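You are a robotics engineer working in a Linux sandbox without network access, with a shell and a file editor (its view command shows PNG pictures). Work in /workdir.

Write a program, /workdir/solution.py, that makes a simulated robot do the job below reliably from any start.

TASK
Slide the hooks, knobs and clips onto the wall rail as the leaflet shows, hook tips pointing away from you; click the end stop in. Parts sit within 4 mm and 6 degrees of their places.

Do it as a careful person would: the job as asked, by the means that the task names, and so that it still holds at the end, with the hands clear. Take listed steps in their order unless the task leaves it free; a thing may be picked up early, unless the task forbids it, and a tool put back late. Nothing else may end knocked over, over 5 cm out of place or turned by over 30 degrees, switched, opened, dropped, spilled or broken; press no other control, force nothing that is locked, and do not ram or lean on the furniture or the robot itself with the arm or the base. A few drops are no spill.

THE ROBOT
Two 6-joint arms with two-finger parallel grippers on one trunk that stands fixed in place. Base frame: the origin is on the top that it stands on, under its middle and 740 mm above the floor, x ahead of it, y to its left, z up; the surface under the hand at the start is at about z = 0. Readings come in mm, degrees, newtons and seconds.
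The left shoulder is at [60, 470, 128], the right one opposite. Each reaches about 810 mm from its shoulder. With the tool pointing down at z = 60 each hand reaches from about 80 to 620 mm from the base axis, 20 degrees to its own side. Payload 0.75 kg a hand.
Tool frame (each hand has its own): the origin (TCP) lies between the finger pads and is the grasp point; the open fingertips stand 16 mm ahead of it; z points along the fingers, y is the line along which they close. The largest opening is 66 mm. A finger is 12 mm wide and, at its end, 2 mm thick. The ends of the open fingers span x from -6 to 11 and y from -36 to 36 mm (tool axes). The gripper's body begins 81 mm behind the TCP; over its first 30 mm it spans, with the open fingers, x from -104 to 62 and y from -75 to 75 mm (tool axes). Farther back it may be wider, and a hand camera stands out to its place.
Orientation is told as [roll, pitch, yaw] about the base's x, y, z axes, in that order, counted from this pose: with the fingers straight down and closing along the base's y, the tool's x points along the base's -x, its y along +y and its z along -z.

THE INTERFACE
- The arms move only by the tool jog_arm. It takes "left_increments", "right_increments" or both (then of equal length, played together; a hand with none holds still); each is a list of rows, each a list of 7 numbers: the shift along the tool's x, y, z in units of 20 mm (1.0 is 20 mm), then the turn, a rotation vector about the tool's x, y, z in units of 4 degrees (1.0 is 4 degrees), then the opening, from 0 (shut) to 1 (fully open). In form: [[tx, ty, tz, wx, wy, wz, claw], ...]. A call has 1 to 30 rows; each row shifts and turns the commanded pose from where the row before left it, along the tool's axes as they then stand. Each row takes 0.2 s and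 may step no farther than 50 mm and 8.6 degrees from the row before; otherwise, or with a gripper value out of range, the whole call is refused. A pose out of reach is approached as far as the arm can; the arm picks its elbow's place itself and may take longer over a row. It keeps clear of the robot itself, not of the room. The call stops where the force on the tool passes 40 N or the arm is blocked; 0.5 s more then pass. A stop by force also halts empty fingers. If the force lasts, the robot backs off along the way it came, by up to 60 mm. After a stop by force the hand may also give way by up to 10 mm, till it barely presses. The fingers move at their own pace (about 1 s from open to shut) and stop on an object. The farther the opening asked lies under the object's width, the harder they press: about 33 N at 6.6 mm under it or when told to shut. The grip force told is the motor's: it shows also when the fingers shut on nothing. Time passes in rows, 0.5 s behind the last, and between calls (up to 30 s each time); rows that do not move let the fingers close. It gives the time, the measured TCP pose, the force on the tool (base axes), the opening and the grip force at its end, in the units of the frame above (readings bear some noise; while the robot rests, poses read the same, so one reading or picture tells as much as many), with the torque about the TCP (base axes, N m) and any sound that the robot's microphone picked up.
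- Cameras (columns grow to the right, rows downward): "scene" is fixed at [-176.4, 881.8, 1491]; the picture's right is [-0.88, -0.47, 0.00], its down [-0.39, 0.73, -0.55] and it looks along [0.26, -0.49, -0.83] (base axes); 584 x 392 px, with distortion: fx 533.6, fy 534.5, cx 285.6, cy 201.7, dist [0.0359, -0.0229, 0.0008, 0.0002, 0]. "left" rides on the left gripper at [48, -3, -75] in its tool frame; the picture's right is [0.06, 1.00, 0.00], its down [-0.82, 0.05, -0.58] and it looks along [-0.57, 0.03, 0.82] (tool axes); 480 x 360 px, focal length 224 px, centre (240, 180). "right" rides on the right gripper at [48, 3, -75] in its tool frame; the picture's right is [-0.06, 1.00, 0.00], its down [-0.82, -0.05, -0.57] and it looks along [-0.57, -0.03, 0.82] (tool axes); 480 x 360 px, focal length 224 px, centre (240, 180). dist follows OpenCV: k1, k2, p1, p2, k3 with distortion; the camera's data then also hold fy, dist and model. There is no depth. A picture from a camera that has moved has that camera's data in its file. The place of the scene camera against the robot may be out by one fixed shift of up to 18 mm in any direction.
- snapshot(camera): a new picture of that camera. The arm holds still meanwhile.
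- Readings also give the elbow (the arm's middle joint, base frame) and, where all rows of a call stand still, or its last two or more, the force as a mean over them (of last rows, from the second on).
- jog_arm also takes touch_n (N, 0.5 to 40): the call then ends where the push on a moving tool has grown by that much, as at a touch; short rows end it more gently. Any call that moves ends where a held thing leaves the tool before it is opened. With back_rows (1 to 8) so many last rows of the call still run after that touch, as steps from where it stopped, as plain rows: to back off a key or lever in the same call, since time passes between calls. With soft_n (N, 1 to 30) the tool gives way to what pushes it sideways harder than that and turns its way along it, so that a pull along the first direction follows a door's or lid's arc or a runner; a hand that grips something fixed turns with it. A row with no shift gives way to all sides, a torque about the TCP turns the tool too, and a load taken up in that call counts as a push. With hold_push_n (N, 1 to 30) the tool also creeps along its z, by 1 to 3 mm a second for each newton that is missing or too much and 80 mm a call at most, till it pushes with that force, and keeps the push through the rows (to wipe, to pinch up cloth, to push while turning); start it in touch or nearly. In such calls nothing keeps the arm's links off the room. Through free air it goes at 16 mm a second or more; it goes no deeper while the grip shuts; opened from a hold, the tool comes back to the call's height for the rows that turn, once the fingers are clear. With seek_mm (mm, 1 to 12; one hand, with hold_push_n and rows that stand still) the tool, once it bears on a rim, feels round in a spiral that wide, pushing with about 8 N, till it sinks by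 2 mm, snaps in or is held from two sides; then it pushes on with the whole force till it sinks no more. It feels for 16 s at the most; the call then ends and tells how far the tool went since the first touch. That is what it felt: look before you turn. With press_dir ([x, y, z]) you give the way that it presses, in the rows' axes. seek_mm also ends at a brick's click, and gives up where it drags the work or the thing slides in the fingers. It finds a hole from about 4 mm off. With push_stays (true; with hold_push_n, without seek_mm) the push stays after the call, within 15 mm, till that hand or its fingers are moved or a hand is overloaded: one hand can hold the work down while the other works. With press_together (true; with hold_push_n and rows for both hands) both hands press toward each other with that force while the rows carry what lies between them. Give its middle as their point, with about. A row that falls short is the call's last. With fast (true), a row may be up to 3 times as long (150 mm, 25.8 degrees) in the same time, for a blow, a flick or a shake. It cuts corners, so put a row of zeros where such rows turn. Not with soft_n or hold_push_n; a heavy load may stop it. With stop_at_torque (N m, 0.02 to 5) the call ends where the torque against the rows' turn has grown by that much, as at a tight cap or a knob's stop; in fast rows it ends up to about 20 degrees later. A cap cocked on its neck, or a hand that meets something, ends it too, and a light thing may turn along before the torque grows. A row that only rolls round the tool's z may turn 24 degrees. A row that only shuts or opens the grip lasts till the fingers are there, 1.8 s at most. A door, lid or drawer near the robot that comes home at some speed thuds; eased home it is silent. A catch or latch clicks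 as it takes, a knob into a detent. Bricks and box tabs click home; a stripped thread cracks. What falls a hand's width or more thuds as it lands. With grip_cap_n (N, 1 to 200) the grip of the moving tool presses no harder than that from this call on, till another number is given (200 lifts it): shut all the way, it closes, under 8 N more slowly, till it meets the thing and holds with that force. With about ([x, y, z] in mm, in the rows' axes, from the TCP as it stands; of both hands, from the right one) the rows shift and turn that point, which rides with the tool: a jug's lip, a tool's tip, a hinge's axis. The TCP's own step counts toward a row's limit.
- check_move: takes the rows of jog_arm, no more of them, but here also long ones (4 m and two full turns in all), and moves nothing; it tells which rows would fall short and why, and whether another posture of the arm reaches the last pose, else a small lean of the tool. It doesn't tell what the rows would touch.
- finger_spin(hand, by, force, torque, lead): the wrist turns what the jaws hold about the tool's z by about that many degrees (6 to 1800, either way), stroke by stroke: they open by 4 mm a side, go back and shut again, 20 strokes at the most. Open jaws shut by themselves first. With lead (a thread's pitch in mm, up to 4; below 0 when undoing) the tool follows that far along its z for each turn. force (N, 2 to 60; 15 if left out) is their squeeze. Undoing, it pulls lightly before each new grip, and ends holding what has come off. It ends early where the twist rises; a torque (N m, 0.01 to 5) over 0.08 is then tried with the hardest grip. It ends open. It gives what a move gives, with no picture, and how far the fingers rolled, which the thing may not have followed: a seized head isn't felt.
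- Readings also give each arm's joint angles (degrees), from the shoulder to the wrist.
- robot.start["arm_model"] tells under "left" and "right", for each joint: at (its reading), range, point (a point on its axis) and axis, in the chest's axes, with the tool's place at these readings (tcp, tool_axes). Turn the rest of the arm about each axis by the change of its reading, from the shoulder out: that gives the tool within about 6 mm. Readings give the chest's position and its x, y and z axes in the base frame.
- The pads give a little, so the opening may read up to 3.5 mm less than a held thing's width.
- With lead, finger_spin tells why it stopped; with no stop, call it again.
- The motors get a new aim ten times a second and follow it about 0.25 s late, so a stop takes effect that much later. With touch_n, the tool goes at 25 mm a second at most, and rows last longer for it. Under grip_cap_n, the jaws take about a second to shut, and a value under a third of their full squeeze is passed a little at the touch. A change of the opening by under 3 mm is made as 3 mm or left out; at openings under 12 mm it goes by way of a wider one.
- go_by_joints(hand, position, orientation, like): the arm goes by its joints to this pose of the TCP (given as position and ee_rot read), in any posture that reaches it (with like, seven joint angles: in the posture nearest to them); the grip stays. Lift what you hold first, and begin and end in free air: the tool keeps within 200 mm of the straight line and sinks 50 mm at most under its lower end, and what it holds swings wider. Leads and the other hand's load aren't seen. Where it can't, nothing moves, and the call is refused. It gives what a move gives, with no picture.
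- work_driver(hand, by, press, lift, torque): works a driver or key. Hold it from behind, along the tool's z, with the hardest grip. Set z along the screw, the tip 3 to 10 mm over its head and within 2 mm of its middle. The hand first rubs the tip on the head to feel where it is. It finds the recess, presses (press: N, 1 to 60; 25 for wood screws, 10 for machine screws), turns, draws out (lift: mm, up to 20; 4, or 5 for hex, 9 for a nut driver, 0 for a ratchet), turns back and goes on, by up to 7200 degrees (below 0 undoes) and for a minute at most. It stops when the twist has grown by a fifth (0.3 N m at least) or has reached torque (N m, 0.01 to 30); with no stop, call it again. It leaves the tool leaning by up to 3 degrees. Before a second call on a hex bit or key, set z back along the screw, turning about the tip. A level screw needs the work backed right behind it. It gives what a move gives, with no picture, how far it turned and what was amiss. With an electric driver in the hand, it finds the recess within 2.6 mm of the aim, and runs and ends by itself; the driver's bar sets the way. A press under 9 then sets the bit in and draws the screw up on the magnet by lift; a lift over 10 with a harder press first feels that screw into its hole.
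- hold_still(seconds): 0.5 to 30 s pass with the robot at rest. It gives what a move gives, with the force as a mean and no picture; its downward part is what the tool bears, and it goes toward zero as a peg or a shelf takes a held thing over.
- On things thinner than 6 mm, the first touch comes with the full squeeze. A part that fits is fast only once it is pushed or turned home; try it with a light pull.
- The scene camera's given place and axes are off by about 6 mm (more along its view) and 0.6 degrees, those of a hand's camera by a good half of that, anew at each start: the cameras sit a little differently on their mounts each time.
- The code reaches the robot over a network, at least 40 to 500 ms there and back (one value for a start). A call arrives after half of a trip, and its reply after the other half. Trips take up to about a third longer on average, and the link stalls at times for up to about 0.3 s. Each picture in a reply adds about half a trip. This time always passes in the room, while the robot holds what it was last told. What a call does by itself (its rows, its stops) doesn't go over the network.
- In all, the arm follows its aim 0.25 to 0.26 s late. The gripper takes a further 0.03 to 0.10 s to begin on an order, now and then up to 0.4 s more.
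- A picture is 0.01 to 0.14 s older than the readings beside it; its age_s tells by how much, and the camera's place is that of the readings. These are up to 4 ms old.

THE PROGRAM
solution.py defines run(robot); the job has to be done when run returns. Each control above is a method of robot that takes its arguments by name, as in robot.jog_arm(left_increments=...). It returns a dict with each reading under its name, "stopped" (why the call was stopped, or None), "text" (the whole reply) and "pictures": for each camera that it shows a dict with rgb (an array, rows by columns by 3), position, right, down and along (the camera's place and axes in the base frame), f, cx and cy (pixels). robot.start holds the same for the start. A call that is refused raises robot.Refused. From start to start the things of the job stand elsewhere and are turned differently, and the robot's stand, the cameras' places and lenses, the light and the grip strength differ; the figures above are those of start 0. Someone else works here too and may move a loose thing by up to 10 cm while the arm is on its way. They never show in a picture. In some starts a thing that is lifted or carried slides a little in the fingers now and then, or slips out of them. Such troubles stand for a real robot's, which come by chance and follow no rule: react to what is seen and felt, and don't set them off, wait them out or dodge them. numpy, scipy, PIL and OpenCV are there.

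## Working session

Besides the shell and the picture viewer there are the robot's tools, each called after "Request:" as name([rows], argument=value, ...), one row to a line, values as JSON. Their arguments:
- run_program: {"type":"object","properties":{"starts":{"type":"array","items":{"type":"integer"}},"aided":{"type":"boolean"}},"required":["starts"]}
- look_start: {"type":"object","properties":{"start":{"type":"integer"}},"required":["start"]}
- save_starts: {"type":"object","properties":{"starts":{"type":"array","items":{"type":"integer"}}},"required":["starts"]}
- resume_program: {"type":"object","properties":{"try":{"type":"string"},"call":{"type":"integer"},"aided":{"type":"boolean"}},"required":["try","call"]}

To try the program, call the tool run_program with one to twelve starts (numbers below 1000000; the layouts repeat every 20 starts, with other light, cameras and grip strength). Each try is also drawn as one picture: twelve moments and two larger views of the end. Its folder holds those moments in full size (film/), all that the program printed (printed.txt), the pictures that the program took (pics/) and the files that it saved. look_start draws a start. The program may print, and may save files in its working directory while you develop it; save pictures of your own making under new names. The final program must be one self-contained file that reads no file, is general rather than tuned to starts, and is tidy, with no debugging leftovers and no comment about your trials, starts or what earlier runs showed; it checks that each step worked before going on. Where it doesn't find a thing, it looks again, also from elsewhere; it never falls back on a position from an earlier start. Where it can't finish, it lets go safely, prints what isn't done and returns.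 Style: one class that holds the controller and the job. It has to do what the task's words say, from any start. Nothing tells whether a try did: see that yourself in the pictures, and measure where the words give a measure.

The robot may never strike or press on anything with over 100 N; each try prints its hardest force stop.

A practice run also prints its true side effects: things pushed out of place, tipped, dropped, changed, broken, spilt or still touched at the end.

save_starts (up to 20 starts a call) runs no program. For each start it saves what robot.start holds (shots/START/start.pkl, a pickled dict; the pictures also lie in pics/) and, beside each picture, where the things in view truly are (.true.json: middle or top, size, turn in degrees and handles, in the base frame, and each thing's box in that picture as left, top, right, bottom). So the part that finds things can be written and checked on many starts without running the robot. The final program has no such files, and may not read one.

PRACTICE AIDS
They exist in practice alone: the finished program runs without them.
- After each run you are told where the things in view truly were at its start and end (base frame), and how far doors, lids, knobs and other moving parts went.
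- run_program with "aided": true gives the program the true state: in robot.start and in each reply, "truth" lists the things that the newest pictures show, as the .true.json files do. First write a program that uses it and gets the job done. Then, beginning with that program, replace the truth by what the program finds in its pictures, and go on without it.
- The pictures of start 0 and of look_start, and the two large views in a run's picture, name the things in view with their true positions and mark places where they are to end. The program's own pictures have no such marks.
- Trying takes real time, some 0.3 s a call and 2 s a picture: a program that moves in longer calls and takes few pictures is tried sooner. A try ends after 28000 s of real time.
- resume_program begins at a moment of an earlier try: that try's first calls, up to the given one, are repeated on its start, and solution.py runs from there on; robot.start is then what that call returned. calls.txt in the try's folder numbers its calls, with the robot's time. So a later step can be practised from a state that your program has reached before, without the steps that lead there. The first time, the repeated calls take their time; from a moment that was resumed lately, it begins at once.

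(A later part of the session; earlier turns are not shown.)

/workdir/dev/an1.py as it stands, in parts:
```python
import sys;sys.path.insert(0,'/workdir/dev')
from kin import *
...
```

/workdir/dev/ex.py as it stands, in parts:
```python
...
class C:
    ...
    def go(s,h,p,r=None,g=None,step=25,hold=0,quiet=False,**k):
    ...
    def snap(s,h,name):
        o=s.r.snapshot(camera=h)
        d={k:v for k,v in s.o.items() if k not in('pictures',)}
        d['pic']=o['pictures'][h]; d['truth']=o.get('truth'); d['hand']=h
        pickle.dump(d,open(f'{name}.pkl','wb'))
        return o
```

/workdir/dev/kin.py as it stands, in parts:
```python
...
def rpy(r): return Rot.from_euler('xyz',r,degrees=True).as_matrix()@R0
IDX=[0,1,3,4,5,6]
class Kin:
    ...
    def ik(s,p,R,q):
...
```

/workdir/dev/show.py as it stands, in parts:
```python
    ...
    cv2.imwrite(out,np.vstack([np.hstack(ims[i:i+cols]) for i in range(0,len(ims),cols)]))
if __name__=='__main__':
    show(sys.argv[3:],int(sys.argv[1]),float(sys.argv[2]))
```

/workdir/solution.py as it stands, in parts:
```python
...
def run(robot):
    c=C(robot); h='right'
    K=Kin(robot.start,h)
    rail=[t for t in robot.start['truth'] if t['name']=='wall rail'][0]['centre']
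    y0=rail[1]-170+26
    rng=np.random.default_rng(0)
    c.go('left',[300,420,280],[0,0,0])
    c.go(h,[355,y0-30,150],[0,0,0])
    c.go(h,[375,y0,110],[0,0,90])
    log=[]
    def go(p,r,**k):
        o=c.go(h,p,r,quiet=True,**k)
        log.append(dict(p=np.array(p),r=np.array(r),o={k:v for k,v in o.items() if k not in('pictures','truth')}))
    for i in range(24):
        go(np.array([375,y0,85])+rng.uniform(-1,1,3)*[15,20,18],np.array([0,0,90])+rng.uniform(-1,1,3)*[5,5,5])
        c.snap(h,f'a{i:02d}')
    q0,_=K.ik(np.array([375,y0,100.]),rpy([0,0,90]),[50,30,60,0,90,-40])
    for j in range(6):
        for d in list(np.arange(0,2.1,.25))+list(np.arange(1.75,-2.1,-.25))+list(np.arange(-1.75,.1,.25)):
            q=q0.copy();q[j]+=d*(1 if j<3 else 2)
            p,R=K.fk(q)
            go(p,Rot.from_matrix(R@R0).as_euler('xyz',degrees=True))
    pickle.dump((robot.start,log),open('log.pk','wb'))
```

View /workdir/z.png

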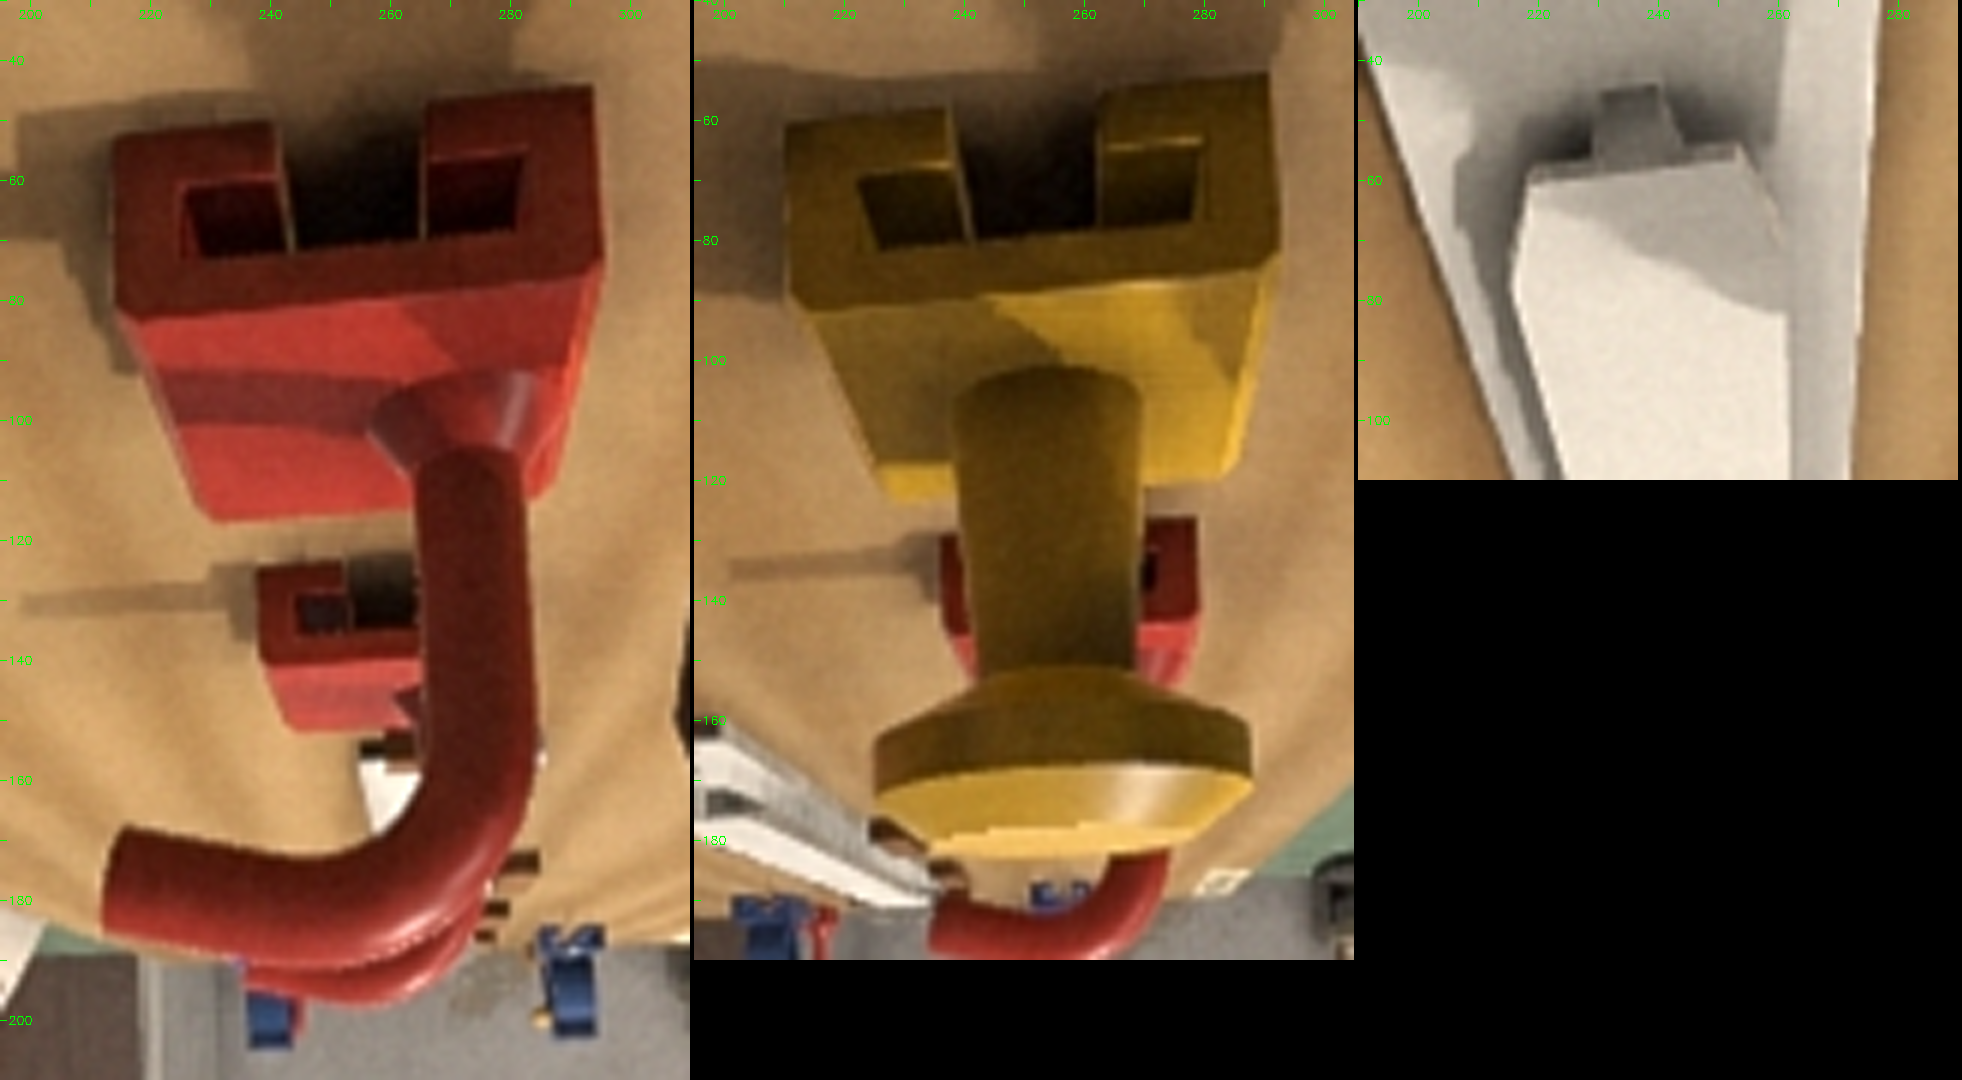

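```bash
cd /workdir; cat > dev/vis.py <<'EOF'
import numpy as np, cv2, pickle
from scipy.spatial.transform import Rotation as Rot
from scipy.ndimage import map_coordinates
def frame(R=np.eye(3),p=(0,0,0)):
    T=np.eye(4);T[:3,:3]=R;T[:3,3]=p;return T
def twist(v): return frame(Rot.from_rotvec(v[3:]).as_matrix(),v[:3])
inv=np.linalg.inv
def ap(T,X): return X@T[:3,:3].T+T[:3,3]
def camT(pic): return frame(Rot.from_matrix(np.array([pic['right'],pic['down'],pic['along']]).T).as_matrix(),pic['position'])
F=224.2;CC=np.array([239.5,179.5])
def proj(Xc): return F*Xc[...,:2]/Xc[...,2:]+CC
def box(x0,x1,y0,y1,z0,z1): return np.array([[x,y,z] for x in(x0,x1) for y in(y0,y1) for z in(z0,z1)],float)
def disc(c,r,u=(1,0,0),v=(0,1,0),n=20):
    a=np.arange(n)*2*np.pi/n
    return np.array(c,float)+r*(np.cos(a)[:,None]*np.array(u)+np.sin(a)[:,None]*np.array(v))
def outline(solids,T,step=4,others=()):
    """returns (solid idx, i, j, t), uv, normal"""
    hulls=[]
    for k,S in enumerate(solids):
        Xc=ap(T,S)
        if Xc[:,2].min()<8: continue
        uv=proj(Xc); idx=cv2.convexHull(uv.astype(np.float32),returnPoints=False)[:,0]
        if len(idx)>=3: hulls.append((k,idx,uv[idx],Xc[idx,2]))
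    rec=[];UV=[];N=[]
    for k,idx,h,z in hulls:
        d=np.roll(h,-1,0)-h;L=np.linalg.norm(d,axis=1);n=np.c_[d[:,1],-d[:,0]]/np.maximum(L,1e-6)[:,None]
        cum=np.r_[0,np.cumsum(L)];s=np.arange(step/2,cum[-1],step);e=np.searchsorted(cum,s,'right')-1
        a=(s-cum[e])/L[e];e2=(e+1)%len(idx)
        t=a*z[e]/(a*z[e]+(1-a)*z[e2])
        uv=h[e]+a[:,None]*d[e]
        ok=(uv[:,0]>3)&(uv[:,0]<476)&(uv[:,1]>3)&(uv[:,1]<356)
        rec.append(np.c_[np.full(len(e),k),idx[e],idx[e2],t][ok]);UV.append(uv[ok]);N.append(n[e][ok])
    if not rec: return np.zeros((0,4)),np.zeros((0,2)),np.zeros((0,2))
    rec=np.vstack(rec);UV=np.vstack(UV);N=np.vstack(N)
    m=np.zeros((720,960),np.uint8)
    for k,idx,h,z in hulls: cv2.fillConvexPoly(m,np.round((h*2+.5)*16).astype(np.int32),1,shift=4)
    ok=np.ones(len(UV),bool)
    for dd in(1.2,2.5):
        q=np.round((UV+dd*N)*2+.5).astype(int);ok&=m[q[:,1],q[:,0]]==0
    return rec[ok],UV[ok],N[ok]
def pts(solids,rec):
    off=np.r_[0,np.cumsum([len(s) for s in solids])];A=np.vstack(solids);k=rec[:,0].astype(int)
    return A[off[k]+rec[:,1].astype(int)]*(1-rec[:,3:])+A[off[k]+rec[:,2].astype(int)]*rec[:,3:]
class Img:
    def __init__(s,rgb):
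        s.rgb=rgb; s.f=rgb.astype(np.float32); b=cv2.GaussianBlur(s.f,(0,0),.7)+3
        R,G,B=b[...,0],b[...,1],b[...,2]
        w=(G/R>.6)&(G/R<.97)&(B/G>.45)&(B/G<.85)&(R>60)
        wood=np.median(b[w],0) if w.sum()>3000 else np.array([200,160,105.])
        s.wood=wood
        u=np.log(G/R)-np.log(wood[1]/wood[0]);v=np.log(B/G)-np.log(wood[2]/wood[1]);l=np.log(b.sum(2)/wood.sum())
        s.u,s.v,s.l=u,v,l
        s.m=dict(red=(u<-.45)&(l>-2),yellow=(v<-.45)&(u>-.3)&(l>-2),blue=(u>.45)&(v>.65),white=(u+v>.36)&(u<.36)&(l>-.6),
          wood=(abs(u)<.13)&(abs(v)<.22)&(l>-1.1),brown=(u<-.1)&(u>-.45)&(v>-.35)&(l>-1.6),dark=(l<-.8)&(u>-.05)&(v>.08)&(u+v<1.05),green=(u>.3)&(v<.6)&(l>-1.2))
        s.m['hole']=~s.m['white']
    def find(s,cls,uv,n,rng,out=None):
        d=np.arange(-rng-3,rng+3.01,.5)
        P=(uv[:,None]+d[None,:,None]*n[:,None]).astype(np.float32)
        rm=lambda im:cv2.remap(im,P[...,0],P[...,1],cv2.INTER_LINEAR,borderMode=cv2.BORDER_REPLICATE)
        m=rm(s.m[cls].astype(np.float32));col=rm(s.f)
        o=1-m if out is None else rm(np.any([s.m[k] for k in out],0).astype(np.float32))
        K=len(d);c=np.arange(6,K-6)
        sc=np.minimum(np.mean([m[:,c-k] for k in(1,2,3,4,5)],0),np.mean([o[:,c+k] for k in(1,2,3,4,5)],0))
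        j=np.argmax(sc-.2*np.abs(d[c])/(rng+1),1);r=np.arange(len(uv));ok=sc[r,j]>.6;j=c[j]
        w=col[r[:,None],j[:,None]+np.arange(-5,6)]
        a=w[:,:2].mean(1);b=w[:,-2:].mean(1);dv=a-b
        fr=np.clip(np.einsum('nkc,nc->nk',w-b[:,None],dv)/((dv**2).sum(1)[:,None]+1e-6),0,1)
        off=d[j]-2.75+.5*fr.sum(1)
        return off,ok&((dv**2).sum(1)>150)
def jacobian(Xc,n):
    z=Xc[:,2];g=np.c_[n[:,0]/z,n[:,1]/z,-(n[:,0]*Xc[:,0]+n[:,1]*Xc[:,1])/z**2]*F
    return g
def draw(im,uvs,s=2):
    o=cv2.resize(np.ascontiguousarray(im[:,:,::-1]),None,fx=s,fy=s,interpolation=cv2.INTER_CUBIC)
    for uv,c in uvs:
        for p in uv: cv2.circle(o,tuple(np.round((p+.5)*s-.5).astype(int)),1 if s>2 else 0,c,-1)
    return o
def classes(I):
    o=np.zeros((360,480,3),np.uint8)+60
    for k,c in dict(wood=(100,160,200),brown=(20,70,130),green=(0,150,0),dark=(0,0,0),white=(255,255,255),red=(0,0,255),yellow=(0,255,255),blue=(255,0,0)).items(): o[I.m[k]]=c
    return o
EOF
python3 -c "
import sys;sys.path.insert(0,'dev')
from vis import *
ims=[]
for i,c in[(0,'left'),(2,'right'),(6,'right'),(4,'left'),(31,'right'),(23,'right'),(15,'right'),(7,'right')]:
    rgb=pickle.load(open(f'shots/{i}/start.pkl','rb'))['pictures'][c]['rgb'];I=Img(rgb);print(I.wood);ims.append(classes(I))
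for f in['hook1','knob2','stop4','rail3']:
    ims.append(classes(Img(pickle.load(open(f'runs/004_start0/{f}.pkl','rb'))['pic']['rgb'])))
cv2.imwrite('z.png',np.vstack([np.hstack([i[::-1,::-1] for i in ims[r*4:r*4+4]]) for r in range(3)]))
"
```

```text
[157.53549  113.013336  73.70155 ]
[257.0974  210.37206 138.42603]
[141.85526 124.64884  91.40234]
[176.70805 145.9048  108.73896]
[114.09127   97.564255  67.261566]
[162.1378  134.80951  85.92333]
[162.82376 144.2049  107.29248]
[139.40552 113.79521  79.57915]
```

View /workdir/z.png

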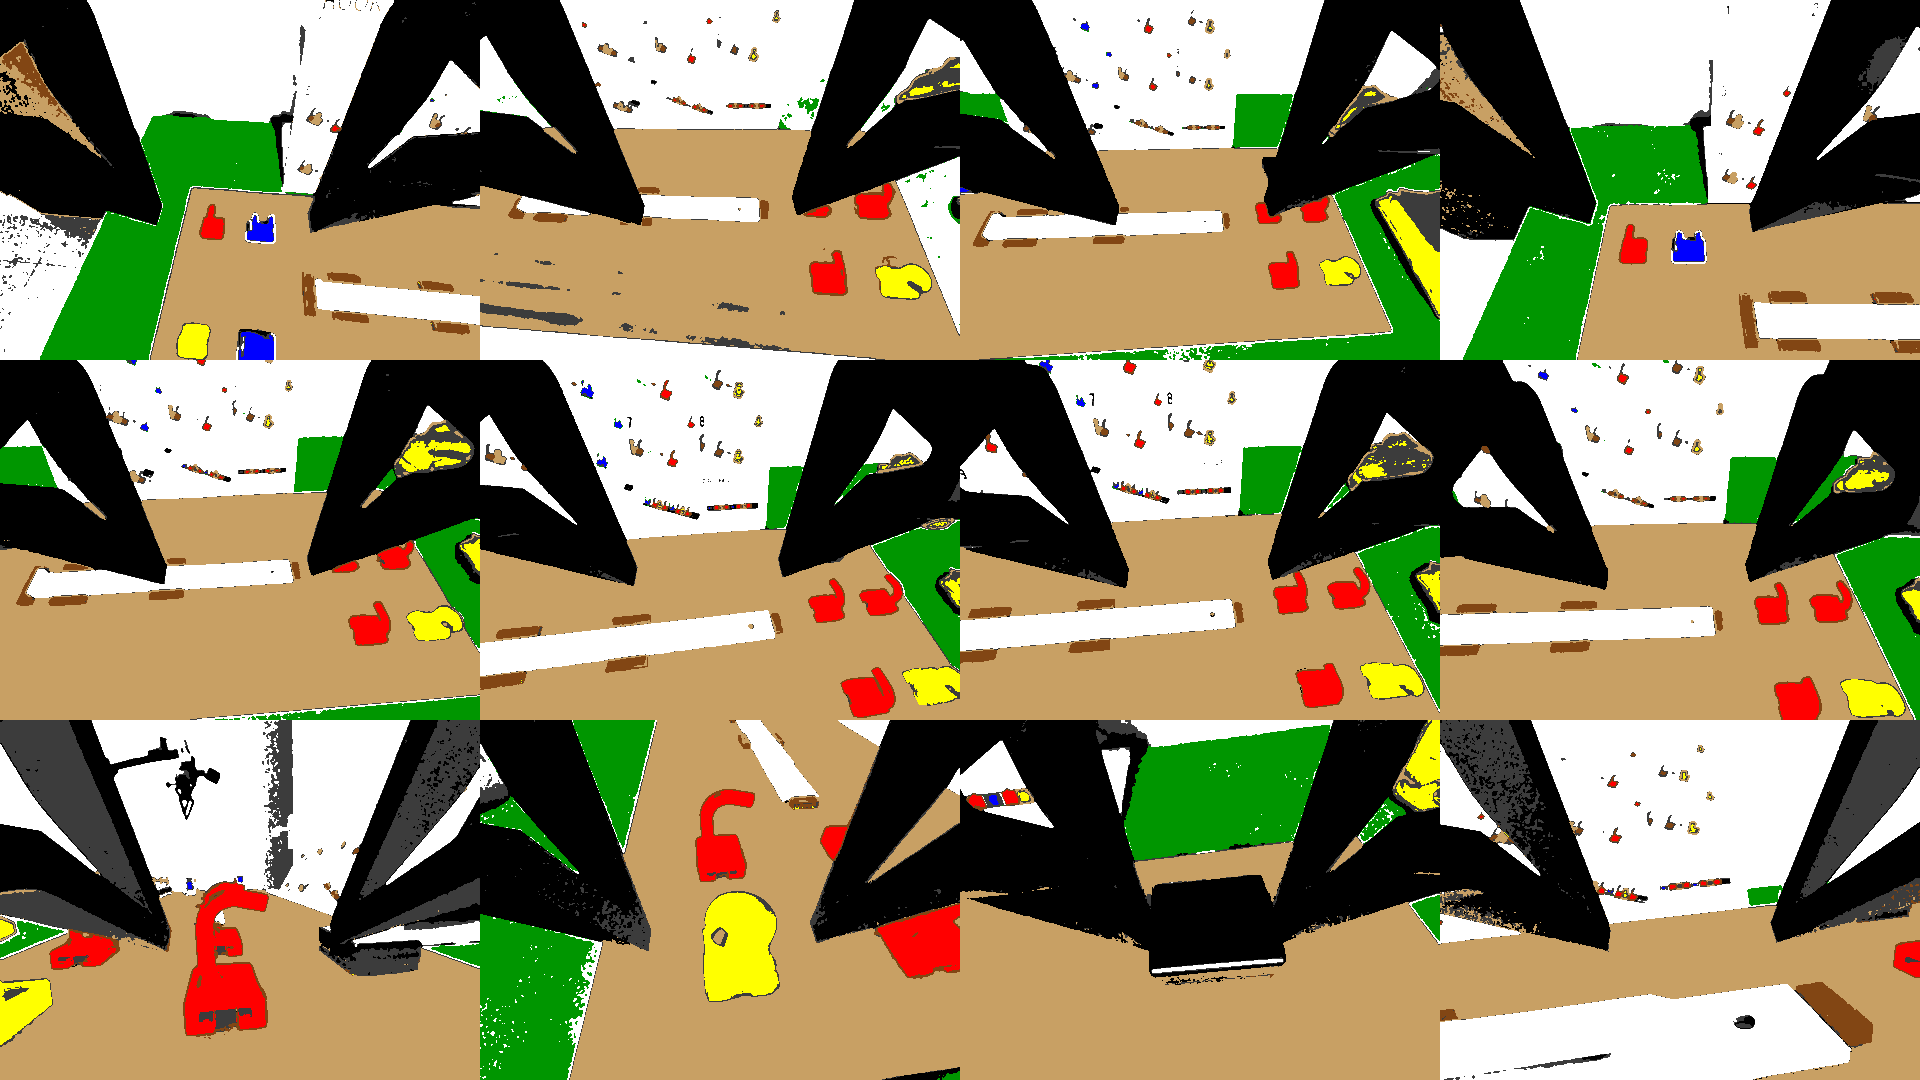

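```bash
cd /workdir; cat > dev/bundle1.py <<'EOF'
import sys;sys.path.insert(0,'/workdir/dev')
from vis import *
import glob
from scipy.optimize import least_squares
np.set_printoptions(precision=2,suppress=True,linewidth=200)
D=dict(tp=5,hy=25,hr=4,wall=6,bz=-21,e0=-13,e1=-.5,ew=12,eh=4.5,s0=17.5,s1=30,sh=6,a0=150,a1=190,b0=280,b1=320,c0=340.5,c1=352,cw=30,ch=12,y1=52,zh=14)
def models(d):
    rail=[box(-17,17,0,340,0,d['tp']),box(-17,17,340-d['wall'],340,0,19),np.vstack([box(-10,10,d['y1']+10,335,10,d['zh']),box(-7,7,d['y1'],d['y1']+1,11.5,12.5)])]
    blocks=[box(-d['ew'],d['ew'],d['e0'],d['e1'],0,d['eh']),box(-d['cw'],d['cw'],d['c0'],d['c1'],0,d['ch'])]
    for s in(-1,1):
        for k in'ab': blocks.append(box(s*d['s0'],s*d['s1'],d[k+'0'],d[k+'1'],0,d['sh']))
    return dict(rail=rail,hole=[disc((0,d['hy'],d['tp']),d['hr'])],board=[box(-155,155,-200,540,d['bz'],0)],blocks=blocks)
CL=dict(rail=('white',['wood','brown']),hole=('hole',['white']),board=('wood',['green']),blocks=('brown',['wood']))
def match(I,M,T,rng,names):
    out=[]
    for k in names:
        rec,uv,n=outline(M[k],T,step=dict(board=10,hole=2).get(k,4))
        if not len(uv): continue
        off,ok=I.find(CL[k][0],uv,n,rng,CL[k][1])
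        out.append((k,rec[ok],uv[ok]+off[ok,None]*n[ok],n[ok]))
    return out
def refine(I,M,T,rngs,names):
    T0=T.copy()
    for rng in rngs:
        ms=match(I,M,T,rng,names)
        X=np.vstack([pts(M[k],r) for k,r,_,_ in ms]);uv=np.vstack([m[2] for m in ms]);n=np.vstack([m[3] for m in ms])
        for it in range(4):
            Xc=ap(T,X);r=((proj(Xc)-uv)*n).sum(1);g=jacobian(Xc,n);J=np.c_[g,np.cross(Xc,g)]
            w=1/(1+(r/max(.5,rng/5))**2)
            H=J.T@(J*w[:,None])+np.diag([.01]*3+[100]*3)
            T=twist(-np.linalg.solve(H,J.T@(w*r)))@T
    return T,r
if __name__=='__main__':
    files=[f'runs/005_start0/a{i:02d}.pkl' for i in range(0,24,4)]+[f'runs/005_start3/a{i:02d}.pkl' for i in range(1,24,6)]+[f'runs/004_start0/{n}.pkl' for n in('rail1','rail2','rail3')]+[f'runs/003_start0/{n}.pkl' for n in('end1','end2','leaf1','leaf3','clip0')]
    V=[]
    for f in files:
        d=pickle.load(open(f,'rb'));I=Img(d['pic']['rgb'])
        c=[t for t in d['truth'] if t['name']=='wall rail'][0]['centre']
        T=inv(camT(d['pic']))@frame(p=(c[0],c[1]-170,21))
        T,r=refine(I,models(D),T,[30,20,12,8,4,3],['rail','board'])
        print(f,len(r),np.median(abs(r)));V.append([I,T])
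    keys=list(D)
    for rng in(10,6,4,2,2):
        M=models(D);ms=[match(I,M,T,rng,list(CL)) for I,T in V]
        def res(x):
            M=models(dict(zip(keys,x[:len(keys)])));o=[(x[:len(keys)]-x0)*.05]
            for i,(v,mm) in enumerate(zip(V,ms)):
                T=twist(x[len(keys)+6*i:][:6]*[1,1,1,.01,.01,.01])@v[1]
                for k,rec,uv,n in mm: o.append(((proj(ap(T,pts(M[k],rec)))-uv)*n).sum(1))
            return np.concatenate(o)
        x0=np.array([D[k] for k in keys],float)
        s=least_squares(res,np.r_[x0,np.zeros(6*len(V))],loss='soft_l1',f_scale=max(.3,rng/8),max_nfev=8)
        D.update(zip(keys,s.x))
        for i,v in enumerate(V): v[1]=twist(s.x[len(keys)+6*i:][:6]*[1,1,1,.01,.01,.01])@v[1]
        print(np.median(abs(s.fun)),{k:round(float(v),1) for k,v in D.items()})
    M=models(D);ims=[]
    for i in(0,7,10,12,13,14):
        I,T=V[i]
        ims.append(draw(I.rgb,[(outline(M[k],T,step=3)[1],(255,0,0)) for k in M]+[(m[2],(0,255,0)) for m in ms[i]]))
    cv2.imwrite('z.png',np.vstack([np.hstack(ims[r*2:r*2+2]) for r in range(3)]))
    pickle.dump((files,[v[1] for v in V],D),open('dev/b1.pk','wb'))
EOF
time python3 dev/bundle1.py
```

```text
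runs/005_start0/a00.pkl 150 0.14046900864017475
runs/005_start0/a04.pkl 175 0.13689837225836096
runs/005_start0/a08.pkl 175 0.16104493172266923
runs/005_start0/a12.pkl 181 0.11423791460075212
runs/005_start0/a16.pkl 182 0.13073266742180029
runs/005_start0/a20.pkl 153 0.1348237157225615
runs/005_start3/a01.pkl 175 0.10238134474250918
runs/005_start3/a07.pkl 156 0.1164431325463883
runs/005_start3/a13.pkl 164 0.10931578599573916
runs/005_start3/a19.pkl 171 0.13966454989088184
runs/004_start0/rail1.pkl 106 0.11264587593724218
runs/004_start0/rail2.pkl 172 0.10636565370699566
runs/004_start0/rail3.pkl 130 0.10574205545563561
runs/003_start0/end1.pkl 24 0.09850392020937537
runs/003_start0/end2.pkl 169 0.205808598702532
runs/003_start0/leaf1.pkl 176 0.1504207590679097
runs/003_start0/leaf3.pkl 149 0.13997636569513686
runs/003_start0/clip0.pkl 81 0.18497845121043185
0.2518205052587862 {'tp': 4.0, 'hy': 25.9, 'hr': 4.0, 'wall': 7.1, 'bz': -21.0, 'e0': -12.2, 'e1': -2.0, 'ew': 12.0, 'eh': 6.2, 's0': 19.2, 's1': 28.9, 'sh': 6.9, 'a0': 148.6, 'a1': 190.8, 'b0': 274.5, 'b1': 316.6, 'c0': 342.8, 'c1': 353.7, 'cw': 26.8, 'ch': 12.3, 'y1': 51.3, 'zh': 13.3}
0.2293748075024396 {'tp': 3.9, 'hy': 25.8, 'hr': 4.1, 'wall': 7.3, 'bz': -21.0, 'e0': -12.2, 'e1': -1.4, 'ew': 11.9, 'eh': 6.2, 's0': 19.3, 's1': 28.9, 'sh': 7.0, 'a0': 147.8, 'a1': 191.1, 'b0': 272.9, 'b1': 316.6, 'c0': 342.6, 'c1': 354.1, 'cw': 26.9, 'ch': 12.0, 'y1': 51.1, 'zh': 13.3}
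0.20623584227795178 {'tp': 3.9, 'hy': 25.8, 'hr': 4.1, 'wall': 7.1, 'bz': -21.0, 'e0': -12.2, 'e1': -1.3, 'ew': 11.9, 'eh': 6.1, 's0': 19.3, 's1': 28.9, 'sh': 7.1, 'a0': 147.5, 'a1': 190.9, 'b0': 272.9, 'b1': 316.9, 'c0': 341.6, 'c1': 354.8, 'cw': 27.0, 'ch': 10.3, 'y1': 51.0, 'zh': 12.8}
0.19891179143784035 {'tp': 4.0, 'hy': 25.8, 'hr': 4.1, 'wall': 7.0, 'bz': -21.0, 'e0': -12.2, 'e1': -1.3, 'ew': 11.9, 'eh': 6.1, 's0': 19.1, 's1': 29.0, 'sh': 7.2, 'a0': 147.5, 'a1': 190.8, 'b0': 273.0, 'b1': 316.8, 'c0': 341.2, 'c1': 354.9, 'cw': 27.0, 'ch': 10.3, 'y1': 50.7, 'zh': 12.8}
0.19524641973530507 {'tp': 4.0, 'hy': 25.8, 'hr': 4.1, 'wall': 7.1, 'bz': -21.0, 'e0': -12.2, 'e1': -1.3, 'ew': 11.9, 'eh': 6.1, 's0': 19.1, 's1': 28.9, 'sh': 7.3, 'a0': 147.5, 'a1': 190.7, 'b0': 273.1, 'b1': 316.8, 'c0': 341.2, 'c1': 354.7, 'cw': 26.8, 'ch': 10.7, 'y1': 50.7, 'zh': 12.8}
real	0m13.659s
user	0m19.205s
sys	0m0.226s
```

View /workdir/z.png

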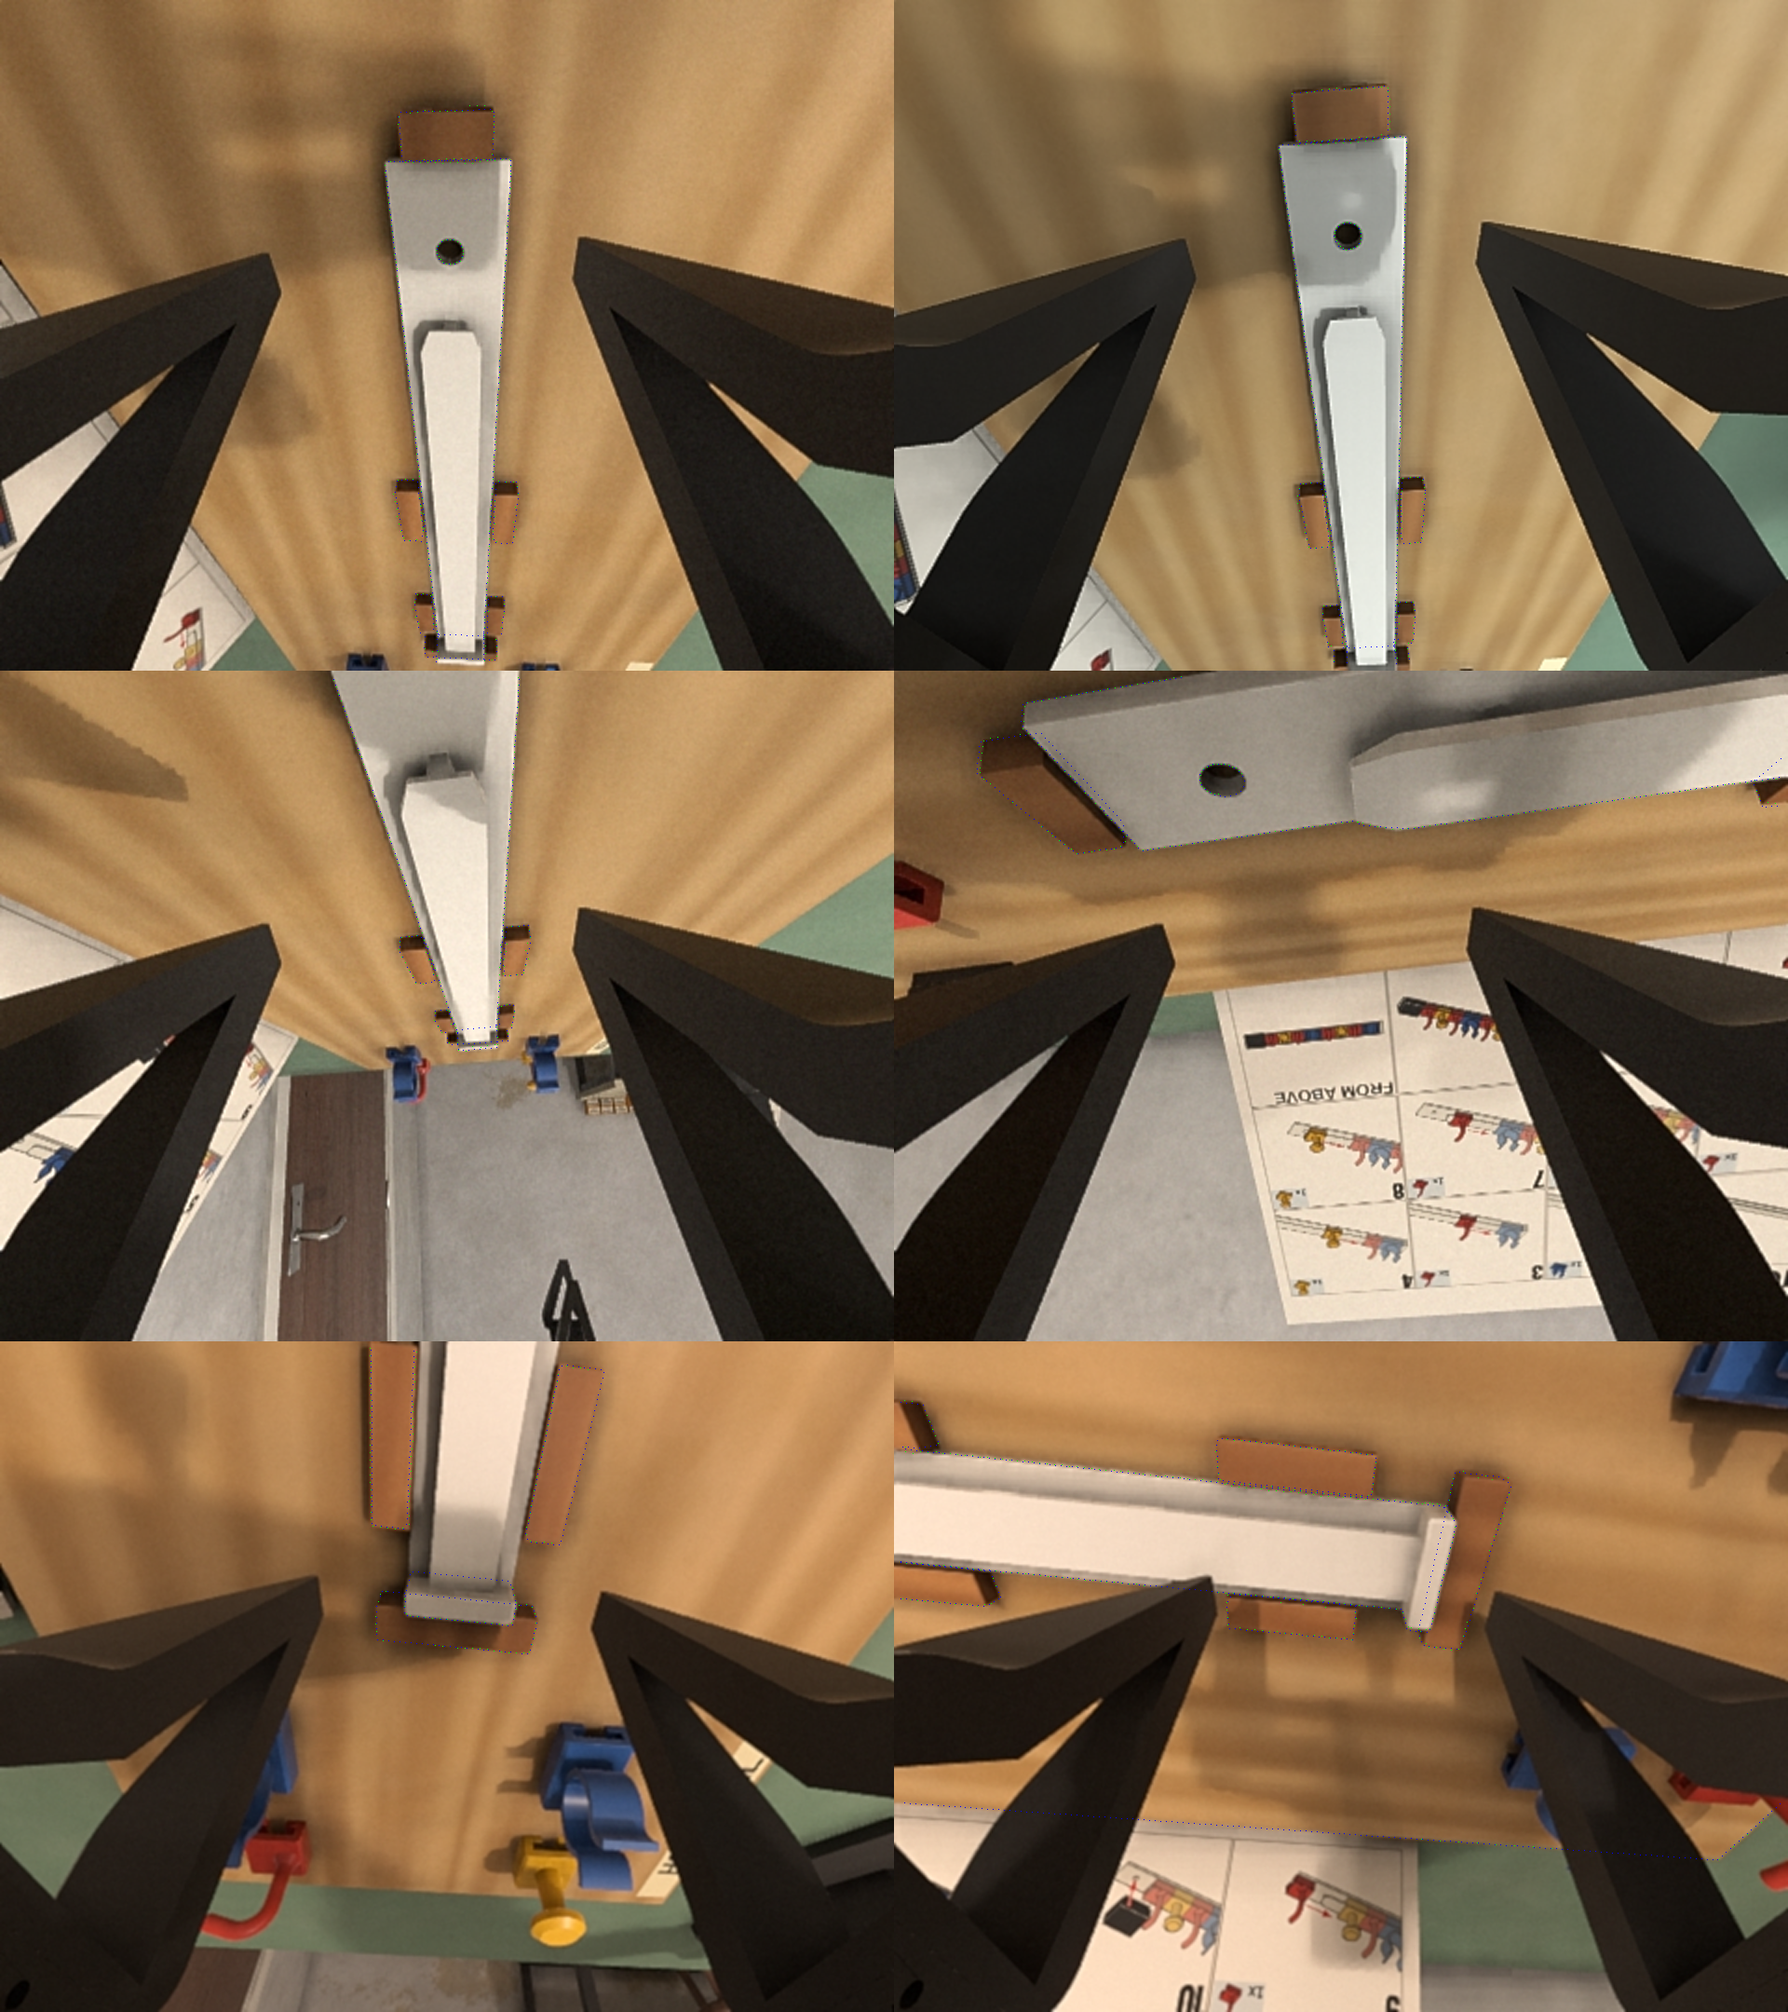

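```bash
cd /workdir; cat > dev/an2.py <<'EOF'
import sys;sys.path.insert(0,'/workdir/dev')
from bundle1 import *
from kin import *
D=pickle.load(open('dev/b1.pk','rb'))[2];M=models(D)
for run in sys.argv[1:]:
    st,log=pickle.load(open(run+'/log.pk','rb'));K=Kin(st,'right');qp=None
    for i in range(24):
        d=pickle.load(open(f'{run}/a{i:02d}.pkl','rb'));I=Img(d['pic']['rgb'])
        c=[t for t in d['truth'] if t['name']=='wall rail'][0]['centre'];W=frame(p=(c[0],c[1]-170,21))
        C=camT(d['pic']);T=inv(C)@W
        T,r=refine(I,M,T,[30,20,12,8,4,3],['rail','board'])
        T,r=refine(I,M,T,[3,2],['rail','board','hole','blocks'])
        H=frame(rpy(d['right_ee_rot']),d['right_position']);X=inv(H)@C
        Ht=W@inv(T)@inv(X)
        q,_=K.ik(H[:3,3],H[:3,:3],np.array(d['right_joint angles'])[IDX]);qt,_=K.ik(Ht[:3,3],Ht[:3,:3],q)
        print(i,'dp',Ht[:3,3]-H[:3,3],'dr',Rot.from_matrix(Ht[:3,:3]@H[:3,:3].T).as_rotvec(degrees=True),'dq',qt-q,'dir',np.sign(q-qp).astype(int) if i else '',X[:3,3] if i<2 else '');qp=q
EOF
python3 dev/an2.py runs/005_start0 runs/005_start3
```

```text
0 dp [-7.48  4.04 -6.01] dr [ 3.05  2.89 -1.89] dq [-0.67 -0.37  1.69  4.26 -1.96  0.22] dir  [ 48.1    2.88 -74.36]
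1 dp [-8.31  5.15 -4.49] dr [ 3.32  2.17 -1.5 ] dq [-0.4  -1.28  3.24  3.86 -3.24  0.4 ] dir [-1  1 -1  1  1  1] [ 47.74   2.18 -75.18]
2 dp [-8.05  3.93 -5.71] dr [ 3.2   2.27 -1.73] dq [-0.52 -0.91  2.56  3.86 -2.69  0.47] dir [-1 -1  1 -1 -1 -1] 
3 dp [-7.72  4.32 -5.62] dr [ 3.11  2.41 -1.98] dq [-0.5  -0.61  2.09  3.93 -2.51  0.44] dir [ 1 -1  1  1 -1  1] 
4 dp [-8.26  4.28 -3.43] dr [ 3.16  2.34 -1.44] dq [-0.49 -1.22  2.92  3.89 -2.66  0.3 ] dir [-1  1 -1  1  1 -1] 
5 dp [-7.63  5.17 -3.86] dr [ 3.24  2.24 -1.9 ] dq [-0.47 -0.84  2.38  3.96 -2.62  0.33] dir [-1  1  1 -1 -1  1] 
6 dp [-7.6   4.76 -5.27] dr [ 3.23  2.4  -1.57] dq [-0.5  -0.91  2.64  3.91 -2.87  0.44] dir [ 1  1 -1 -1  1  1] 
7 dp [-7.82  5.44 -3.01] dr [ 3.25  2.18 -1.97] dq [-0.42 -0.89  2.43  3.99 -2.63  0.25] dir [-1 -1  1  1 -1 -1] 
8 dp [-7.75  4.55 -5.75] dr [ 3.09  2.7  -1.56] dq [-0.56 -0.69  2.22  4.05 -2.49  0.37] dir [ 1 -1 -1 -1  1  1] 
9 dp [-6.7   5.39 -3.  ] dr [ 3.19  2.65 -2.06] dq [-0.65 -0.44  1.63  4.31 -1.91  0.04] dir [-1 -1  1  1 -1 -1] 
10 dp [-7.34  5.02 -3.73] dr [ 3.19  2.52 -2.06] dq [-0.56 -0.56  1.94  4.21 -2.21  0.11] dir [ 1 -1  1 -1 -1 -1] 
11 dp [-7.84  4.3  -5.48] dr [ 3.07  2.65 -1.75] dq [-0.51 -0.65  2.16  4.   -2.47  0.43] dir [ 1  1 -1 -1  1  1] 
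12 dp [-8.24  4.19 -5.23] dr [ 3.19  2.41 -1.61] dq [-0.46 -1.05  2.88  3.89 -2.97  0.45] dir [-1  1 -1  1  1 -1] 
13 dp [-8.79  4.7  -4.29] dr [ 3.25  1.58 -1.64] dq [-0.19 -1.47  3.46  3.36 -3.51  0.75] dir [-1 -1  1  1  1 -1] 
14 dp [-7.68  5.34 -2.66] dr [ 3.26  2.5  -1.84] dq [-0.51 -0.87  2.41  4.16 -2.49  0.16] dir [-1 -1  1  1 -1 -1] 
15 dp [-8.83  4.36 -4.86] dr [ 3.26  2.18 -1.49] dq [-0.39 -1.59  3.86  3.81 -3.51  0.52] dir [ 1  1 -1 -1  1  1] 
16 dp [-7.75  5.13 -3.86] dr [ 3.25  2.63 -1.59] dq [-0.55 -0.91  2.57  4.16 -2.66  0.19] dir [ 1 -1  1  1 -1  1] 
17 dp [-8.14  4.75 -4.49] dr [ 3.24  2.11 -1.66] dq [-0.36 -1.19  3.12  3.73 -3.21  0.53] dir [-1 -1  1 -1 -1 -1] 
18 dp [-7.81  4.56 -5.76] dr [ 3.06  2.44 -1.77] dq [-0.46 -0.67  2.17  3.83 -2.6   0.57] dir [ 1 -1  1 -1 -1  1] 
19 dp [-7.38  4.22 -6.46] dr [ 3.21  2.7  -1.57] dq [-0.65 -0.68  2.28  4.13 -2.52  0.34] dir [-1 -1 -1 -1  1 -1] 
20 dp [-7.17  5.23 -3.7 ] dr [ 3.23  2.54 -1.8 ] dq [-0.57 -0.65  2.01  4.12 -2.3   0.22] dir [-1 -1  1  1 -1 -1] 
21 dp [-7.8   4.42 -5.1 ] dr [ 3.24  2.   -1.86] dq [-0.4  -0.94  2.65  3.69 -2.94  0.57] dir [-1  1  1 -1 -1 -1] 
22 dp [-8.15  4.41 -5.45] dr [ 3.26  2.27 -1.69] dq [-0.46 -1.    2.8   3.88 -2.95  0.46] dir [ 1  1 -1 -1  1 -1] 
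23 dp [-8.3   4.59 -5.04] dr [ 3.25  1.84 -1.58] dq [-0.33 -1.3   3.24  3.57 -3.29  0.62] dir [-1  1 -1  1  1  1] 
0 dp [ 0.89  8.29 -2.2 ] dr [-1.91 -3.23 -1.26] dq [ 2.17  1.27 -1.29 -4.13  0.05  4.85] dir  [ 48.05   2.58 -74.37]
1 dp [ 1.74  6.6  -4.6 ] dr [-2.84 -3.4  -1.74] dq [ 2.06  1.46 -1.58 -4.14  0.07  4.72] dir [-1  1 -1  1  1  1] [ 47.64   2.74 -74.96]
2 dp [ 2.02  7.48 -2.84] dr [-2.35 -3.45 -1.46] dq [ 2.12  1.38 -1.41 -4.17  0.08  4.81] dir [-1 -1  1 -1 -1 -1] 
3 dp [ 1.2   7.73 -3.09] dr [-2.02 -3.5  -1.1 ] dq [ 2.19  1.23 -1.11 -4.34 -0.23  4.9 ] dir [ 1 -1  1  1 -1  1] 
4 dp [ 1.5   5.83 -4.57] dr [-3.   -3.35 -1.86] dq [ 2.12  1.27 -1.21 -4.25 -0.09  4.87] dir [-1  1 -1  1  1 -1] 
5 dp [ 0.53  6.62 -3.82] dr [-2.75 -3.34 -1.46] dq [ 2.28  1.12 -1.09 -4.45 -0.2   5.05] dir [-1  1  1 -1 -1  1] 
6 dp [ 1.21  7.32 -4.02] dr [-2.3  -3.65 -1.68] dq [ 2.2   1.25 -1.1  -4.41 -0.36  4.96] dir [ 1 -1 -1 -1  1  1] 
7 dp [-0.29  6.32 -4.43] dr [-3.08 -3.66 -1.37] dq [ 2.53  0.85 -0.67 -4.88 -0.67  5.41] dir [-1 -1  1  1 -1 -1] 
8 dp [ 1.64  7.71 -3.36] dr [-2.15 -3.75 -1.46] dq [ 2.14  1.4  -1.38 -4.26 -0.08  4.78] dir [ 1 -1 -1 -1  1  1] 
9 dp [ 1.67  6.63 -3.97] dr [-3.09 -2.79 -1.14] dq [ 2.18  1.54 -1.82 -4.3   0.48  4.79] dir [-1 -1  1  1 -1 -1] 
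10 dp [ 0.36  6.27 -3.77] dr [-2.61 -3.   -1.2 ] dq [ 2.23  1.07 -0.99 -4.33 -0.2   4.99] dir [ 1 -1  1 -1 -1 -1] 
11 dp [ 0.72  7.18 -3.28] dr [-1.82 -3.31 -1.37] dq [ 2.05  1.16 -1.   -4.13 -0.28  4.71] dir [ 1  1 -1 -1  1  1] 
12 dp [-0.05  7.4  -4.  ] dr [-2.09 -3.95 -1.57] dq [ 2.36  0.93 -0.57 -4.61 -0.83  5.2 ] dir [-1  1 -1  1  1 -1] 
13 dp [ 0.11  7.22 -3.69] dr [-2.51 -3.75 -1.61] dq [ 2.39  0.95 -0.73 -4.61 -0.6   5.25] dir [-1  1  1  1  1 -1] 
14 dp [-0.05  6.08 -5.36] dr [-2.89 -3.27 -1.51] dq [ 2.27  1.05 -0.88 -4.42 -0.5   5.  ] dir [-1 -1  1  1 -1 -1] 
15 dp [ 0.12  6.83 -4.14] dr [-2.59 -3.92 -1.82] dq [ 2.23  1.03 -0.9  -4.35 -0.46  5.12] dir [ 1  1 -1 -1  1  1] 
16 dp [ 1.85  6.54 -4.65] dr [-2.84 -3.64 -1.57] dq [ 2.15  1.4  -1.49 -4.49 -0.08  4.79] dir [ 1 -1  1  1 -1  1] 
17 dp [-0.64  7.14 -3.93] dr [-2.5  -3.66 -1.74] dq [ 2.4   0.94 -0.75 -4.64 -0.54  5.4 ] dir [-1 -1  1 -1 -1 -1] 
18 dp [ 2.08  8.49 -2.31] dr [-1.99 -3.69 -1.28] dq [ 2.15  1.47 -1.62 -4.32  0.12  4.79] dir [ 1 -1  1 -1 -1  1] 
19 dp [ 1.89  7.77 -3.42] dr [-2.12 -3.65 -1.56] dq [ 2.14  1.37 -1.23 -4.3  -0.2   4.83] dir [-1 -1 -1 -1  1 -1] 
20 dp [ 1.15  6.76 -4.09] dr [-2.72 -3.45 -1.42] dq [ 2.32  1.2  -1.11 -4.63 -0.29  5.06] dir [-1 -1  1  1 -1 -1] 
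21 dp [ 0.14  7.4  -2.49] dr [-2.31 -3.63 -1.42] dq [ 2.41  0.88 -0.74 -4.67 -0.48  5.35] dir [-1  1  1 -1 -1 -1] 
22 dp [ 0.94  7.01 -3.45] dr [-2.33 -3.72 -1.5 ] dq [ 2.24  1.07 -0.87 -4.47 -0.43  5.06] dir [ 1  1 -1 -1  1  1] 
23 dp [ 1.75  6.77 -4.09] dr [-2.56 -3.44 -1.51] dq [ 2.09  1.31 -1.22 -4.19 -0.17  4.68] dir [-1  1 -1  1  1  1] 
```

```bash
cd /workdir; cat > solution.py <<'EOF'
import sys; sys.path.insert(0,'/workdir/dev')
from ex import *
from kin import *
def run(robot):
    c=C(robot); h='right'
    c.go('left',[280,250,200],[0,0,0])
    c.go(h,[280,-100,170],[0,0,0])
    c.go(h,[280,-100,170],[0,0,90])
    c.go(h,[280,-70,150],[0,-50,90])
    c.go('left',[280,60,140],[0,0,0]); c.snap(h,'f1')
    c.go('left',[280,60,140],[0,0,0],g=0,hold=6); c.snap(h,'f2'); c.snap('left','g0')
    c.go('left',[280,120,140],[0,0,0]);
    c.go('left',[280,120,140],[0,0,90]);
    c.go('left',[280,60,140],[0,0,90]); c.snap(h,'f3')
    c.go('left',[280,60,140],[0,0,90],g=30/66,hold=6); c.snap(h,'f4'); c.snap('left','g1')
    c.go('left',[280,250,200],[0,0,90],g=1)
    c.go(h,[290,-170,140],[0,0,90])
    c.go(h,[297,-174,80],[-2.5,3,91.7])
    c.go(h,[296,-175,38],[-2.5,3,91.7]); c.snap(h,'h1')
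    o=c.go(h,[296,-175,38],[-2.5,3,91.7],g=0,hold=8); c.snap(h,'h2'); print(o['text'])
    c.go(h,[296,-175,70],[-2.5,3,91.7]); o=c.snap(h,'h3'); print([t for t in o['truth'] if 'hook' in t['name']])
    c.go(h,[280,-60,120],[-2.5,3,91.7]);
    c.go('left',[280,150,150],[0,0,0])
    c.go('left',[280,150,150],[0,0,-90])
    c.go('left',[280,60,110],[0,-50,-90]); o=c.snap('left','h4');print([t for t in o['truth'] if 'hook' in t['name']])
EOF
```

```text
(no output)
```

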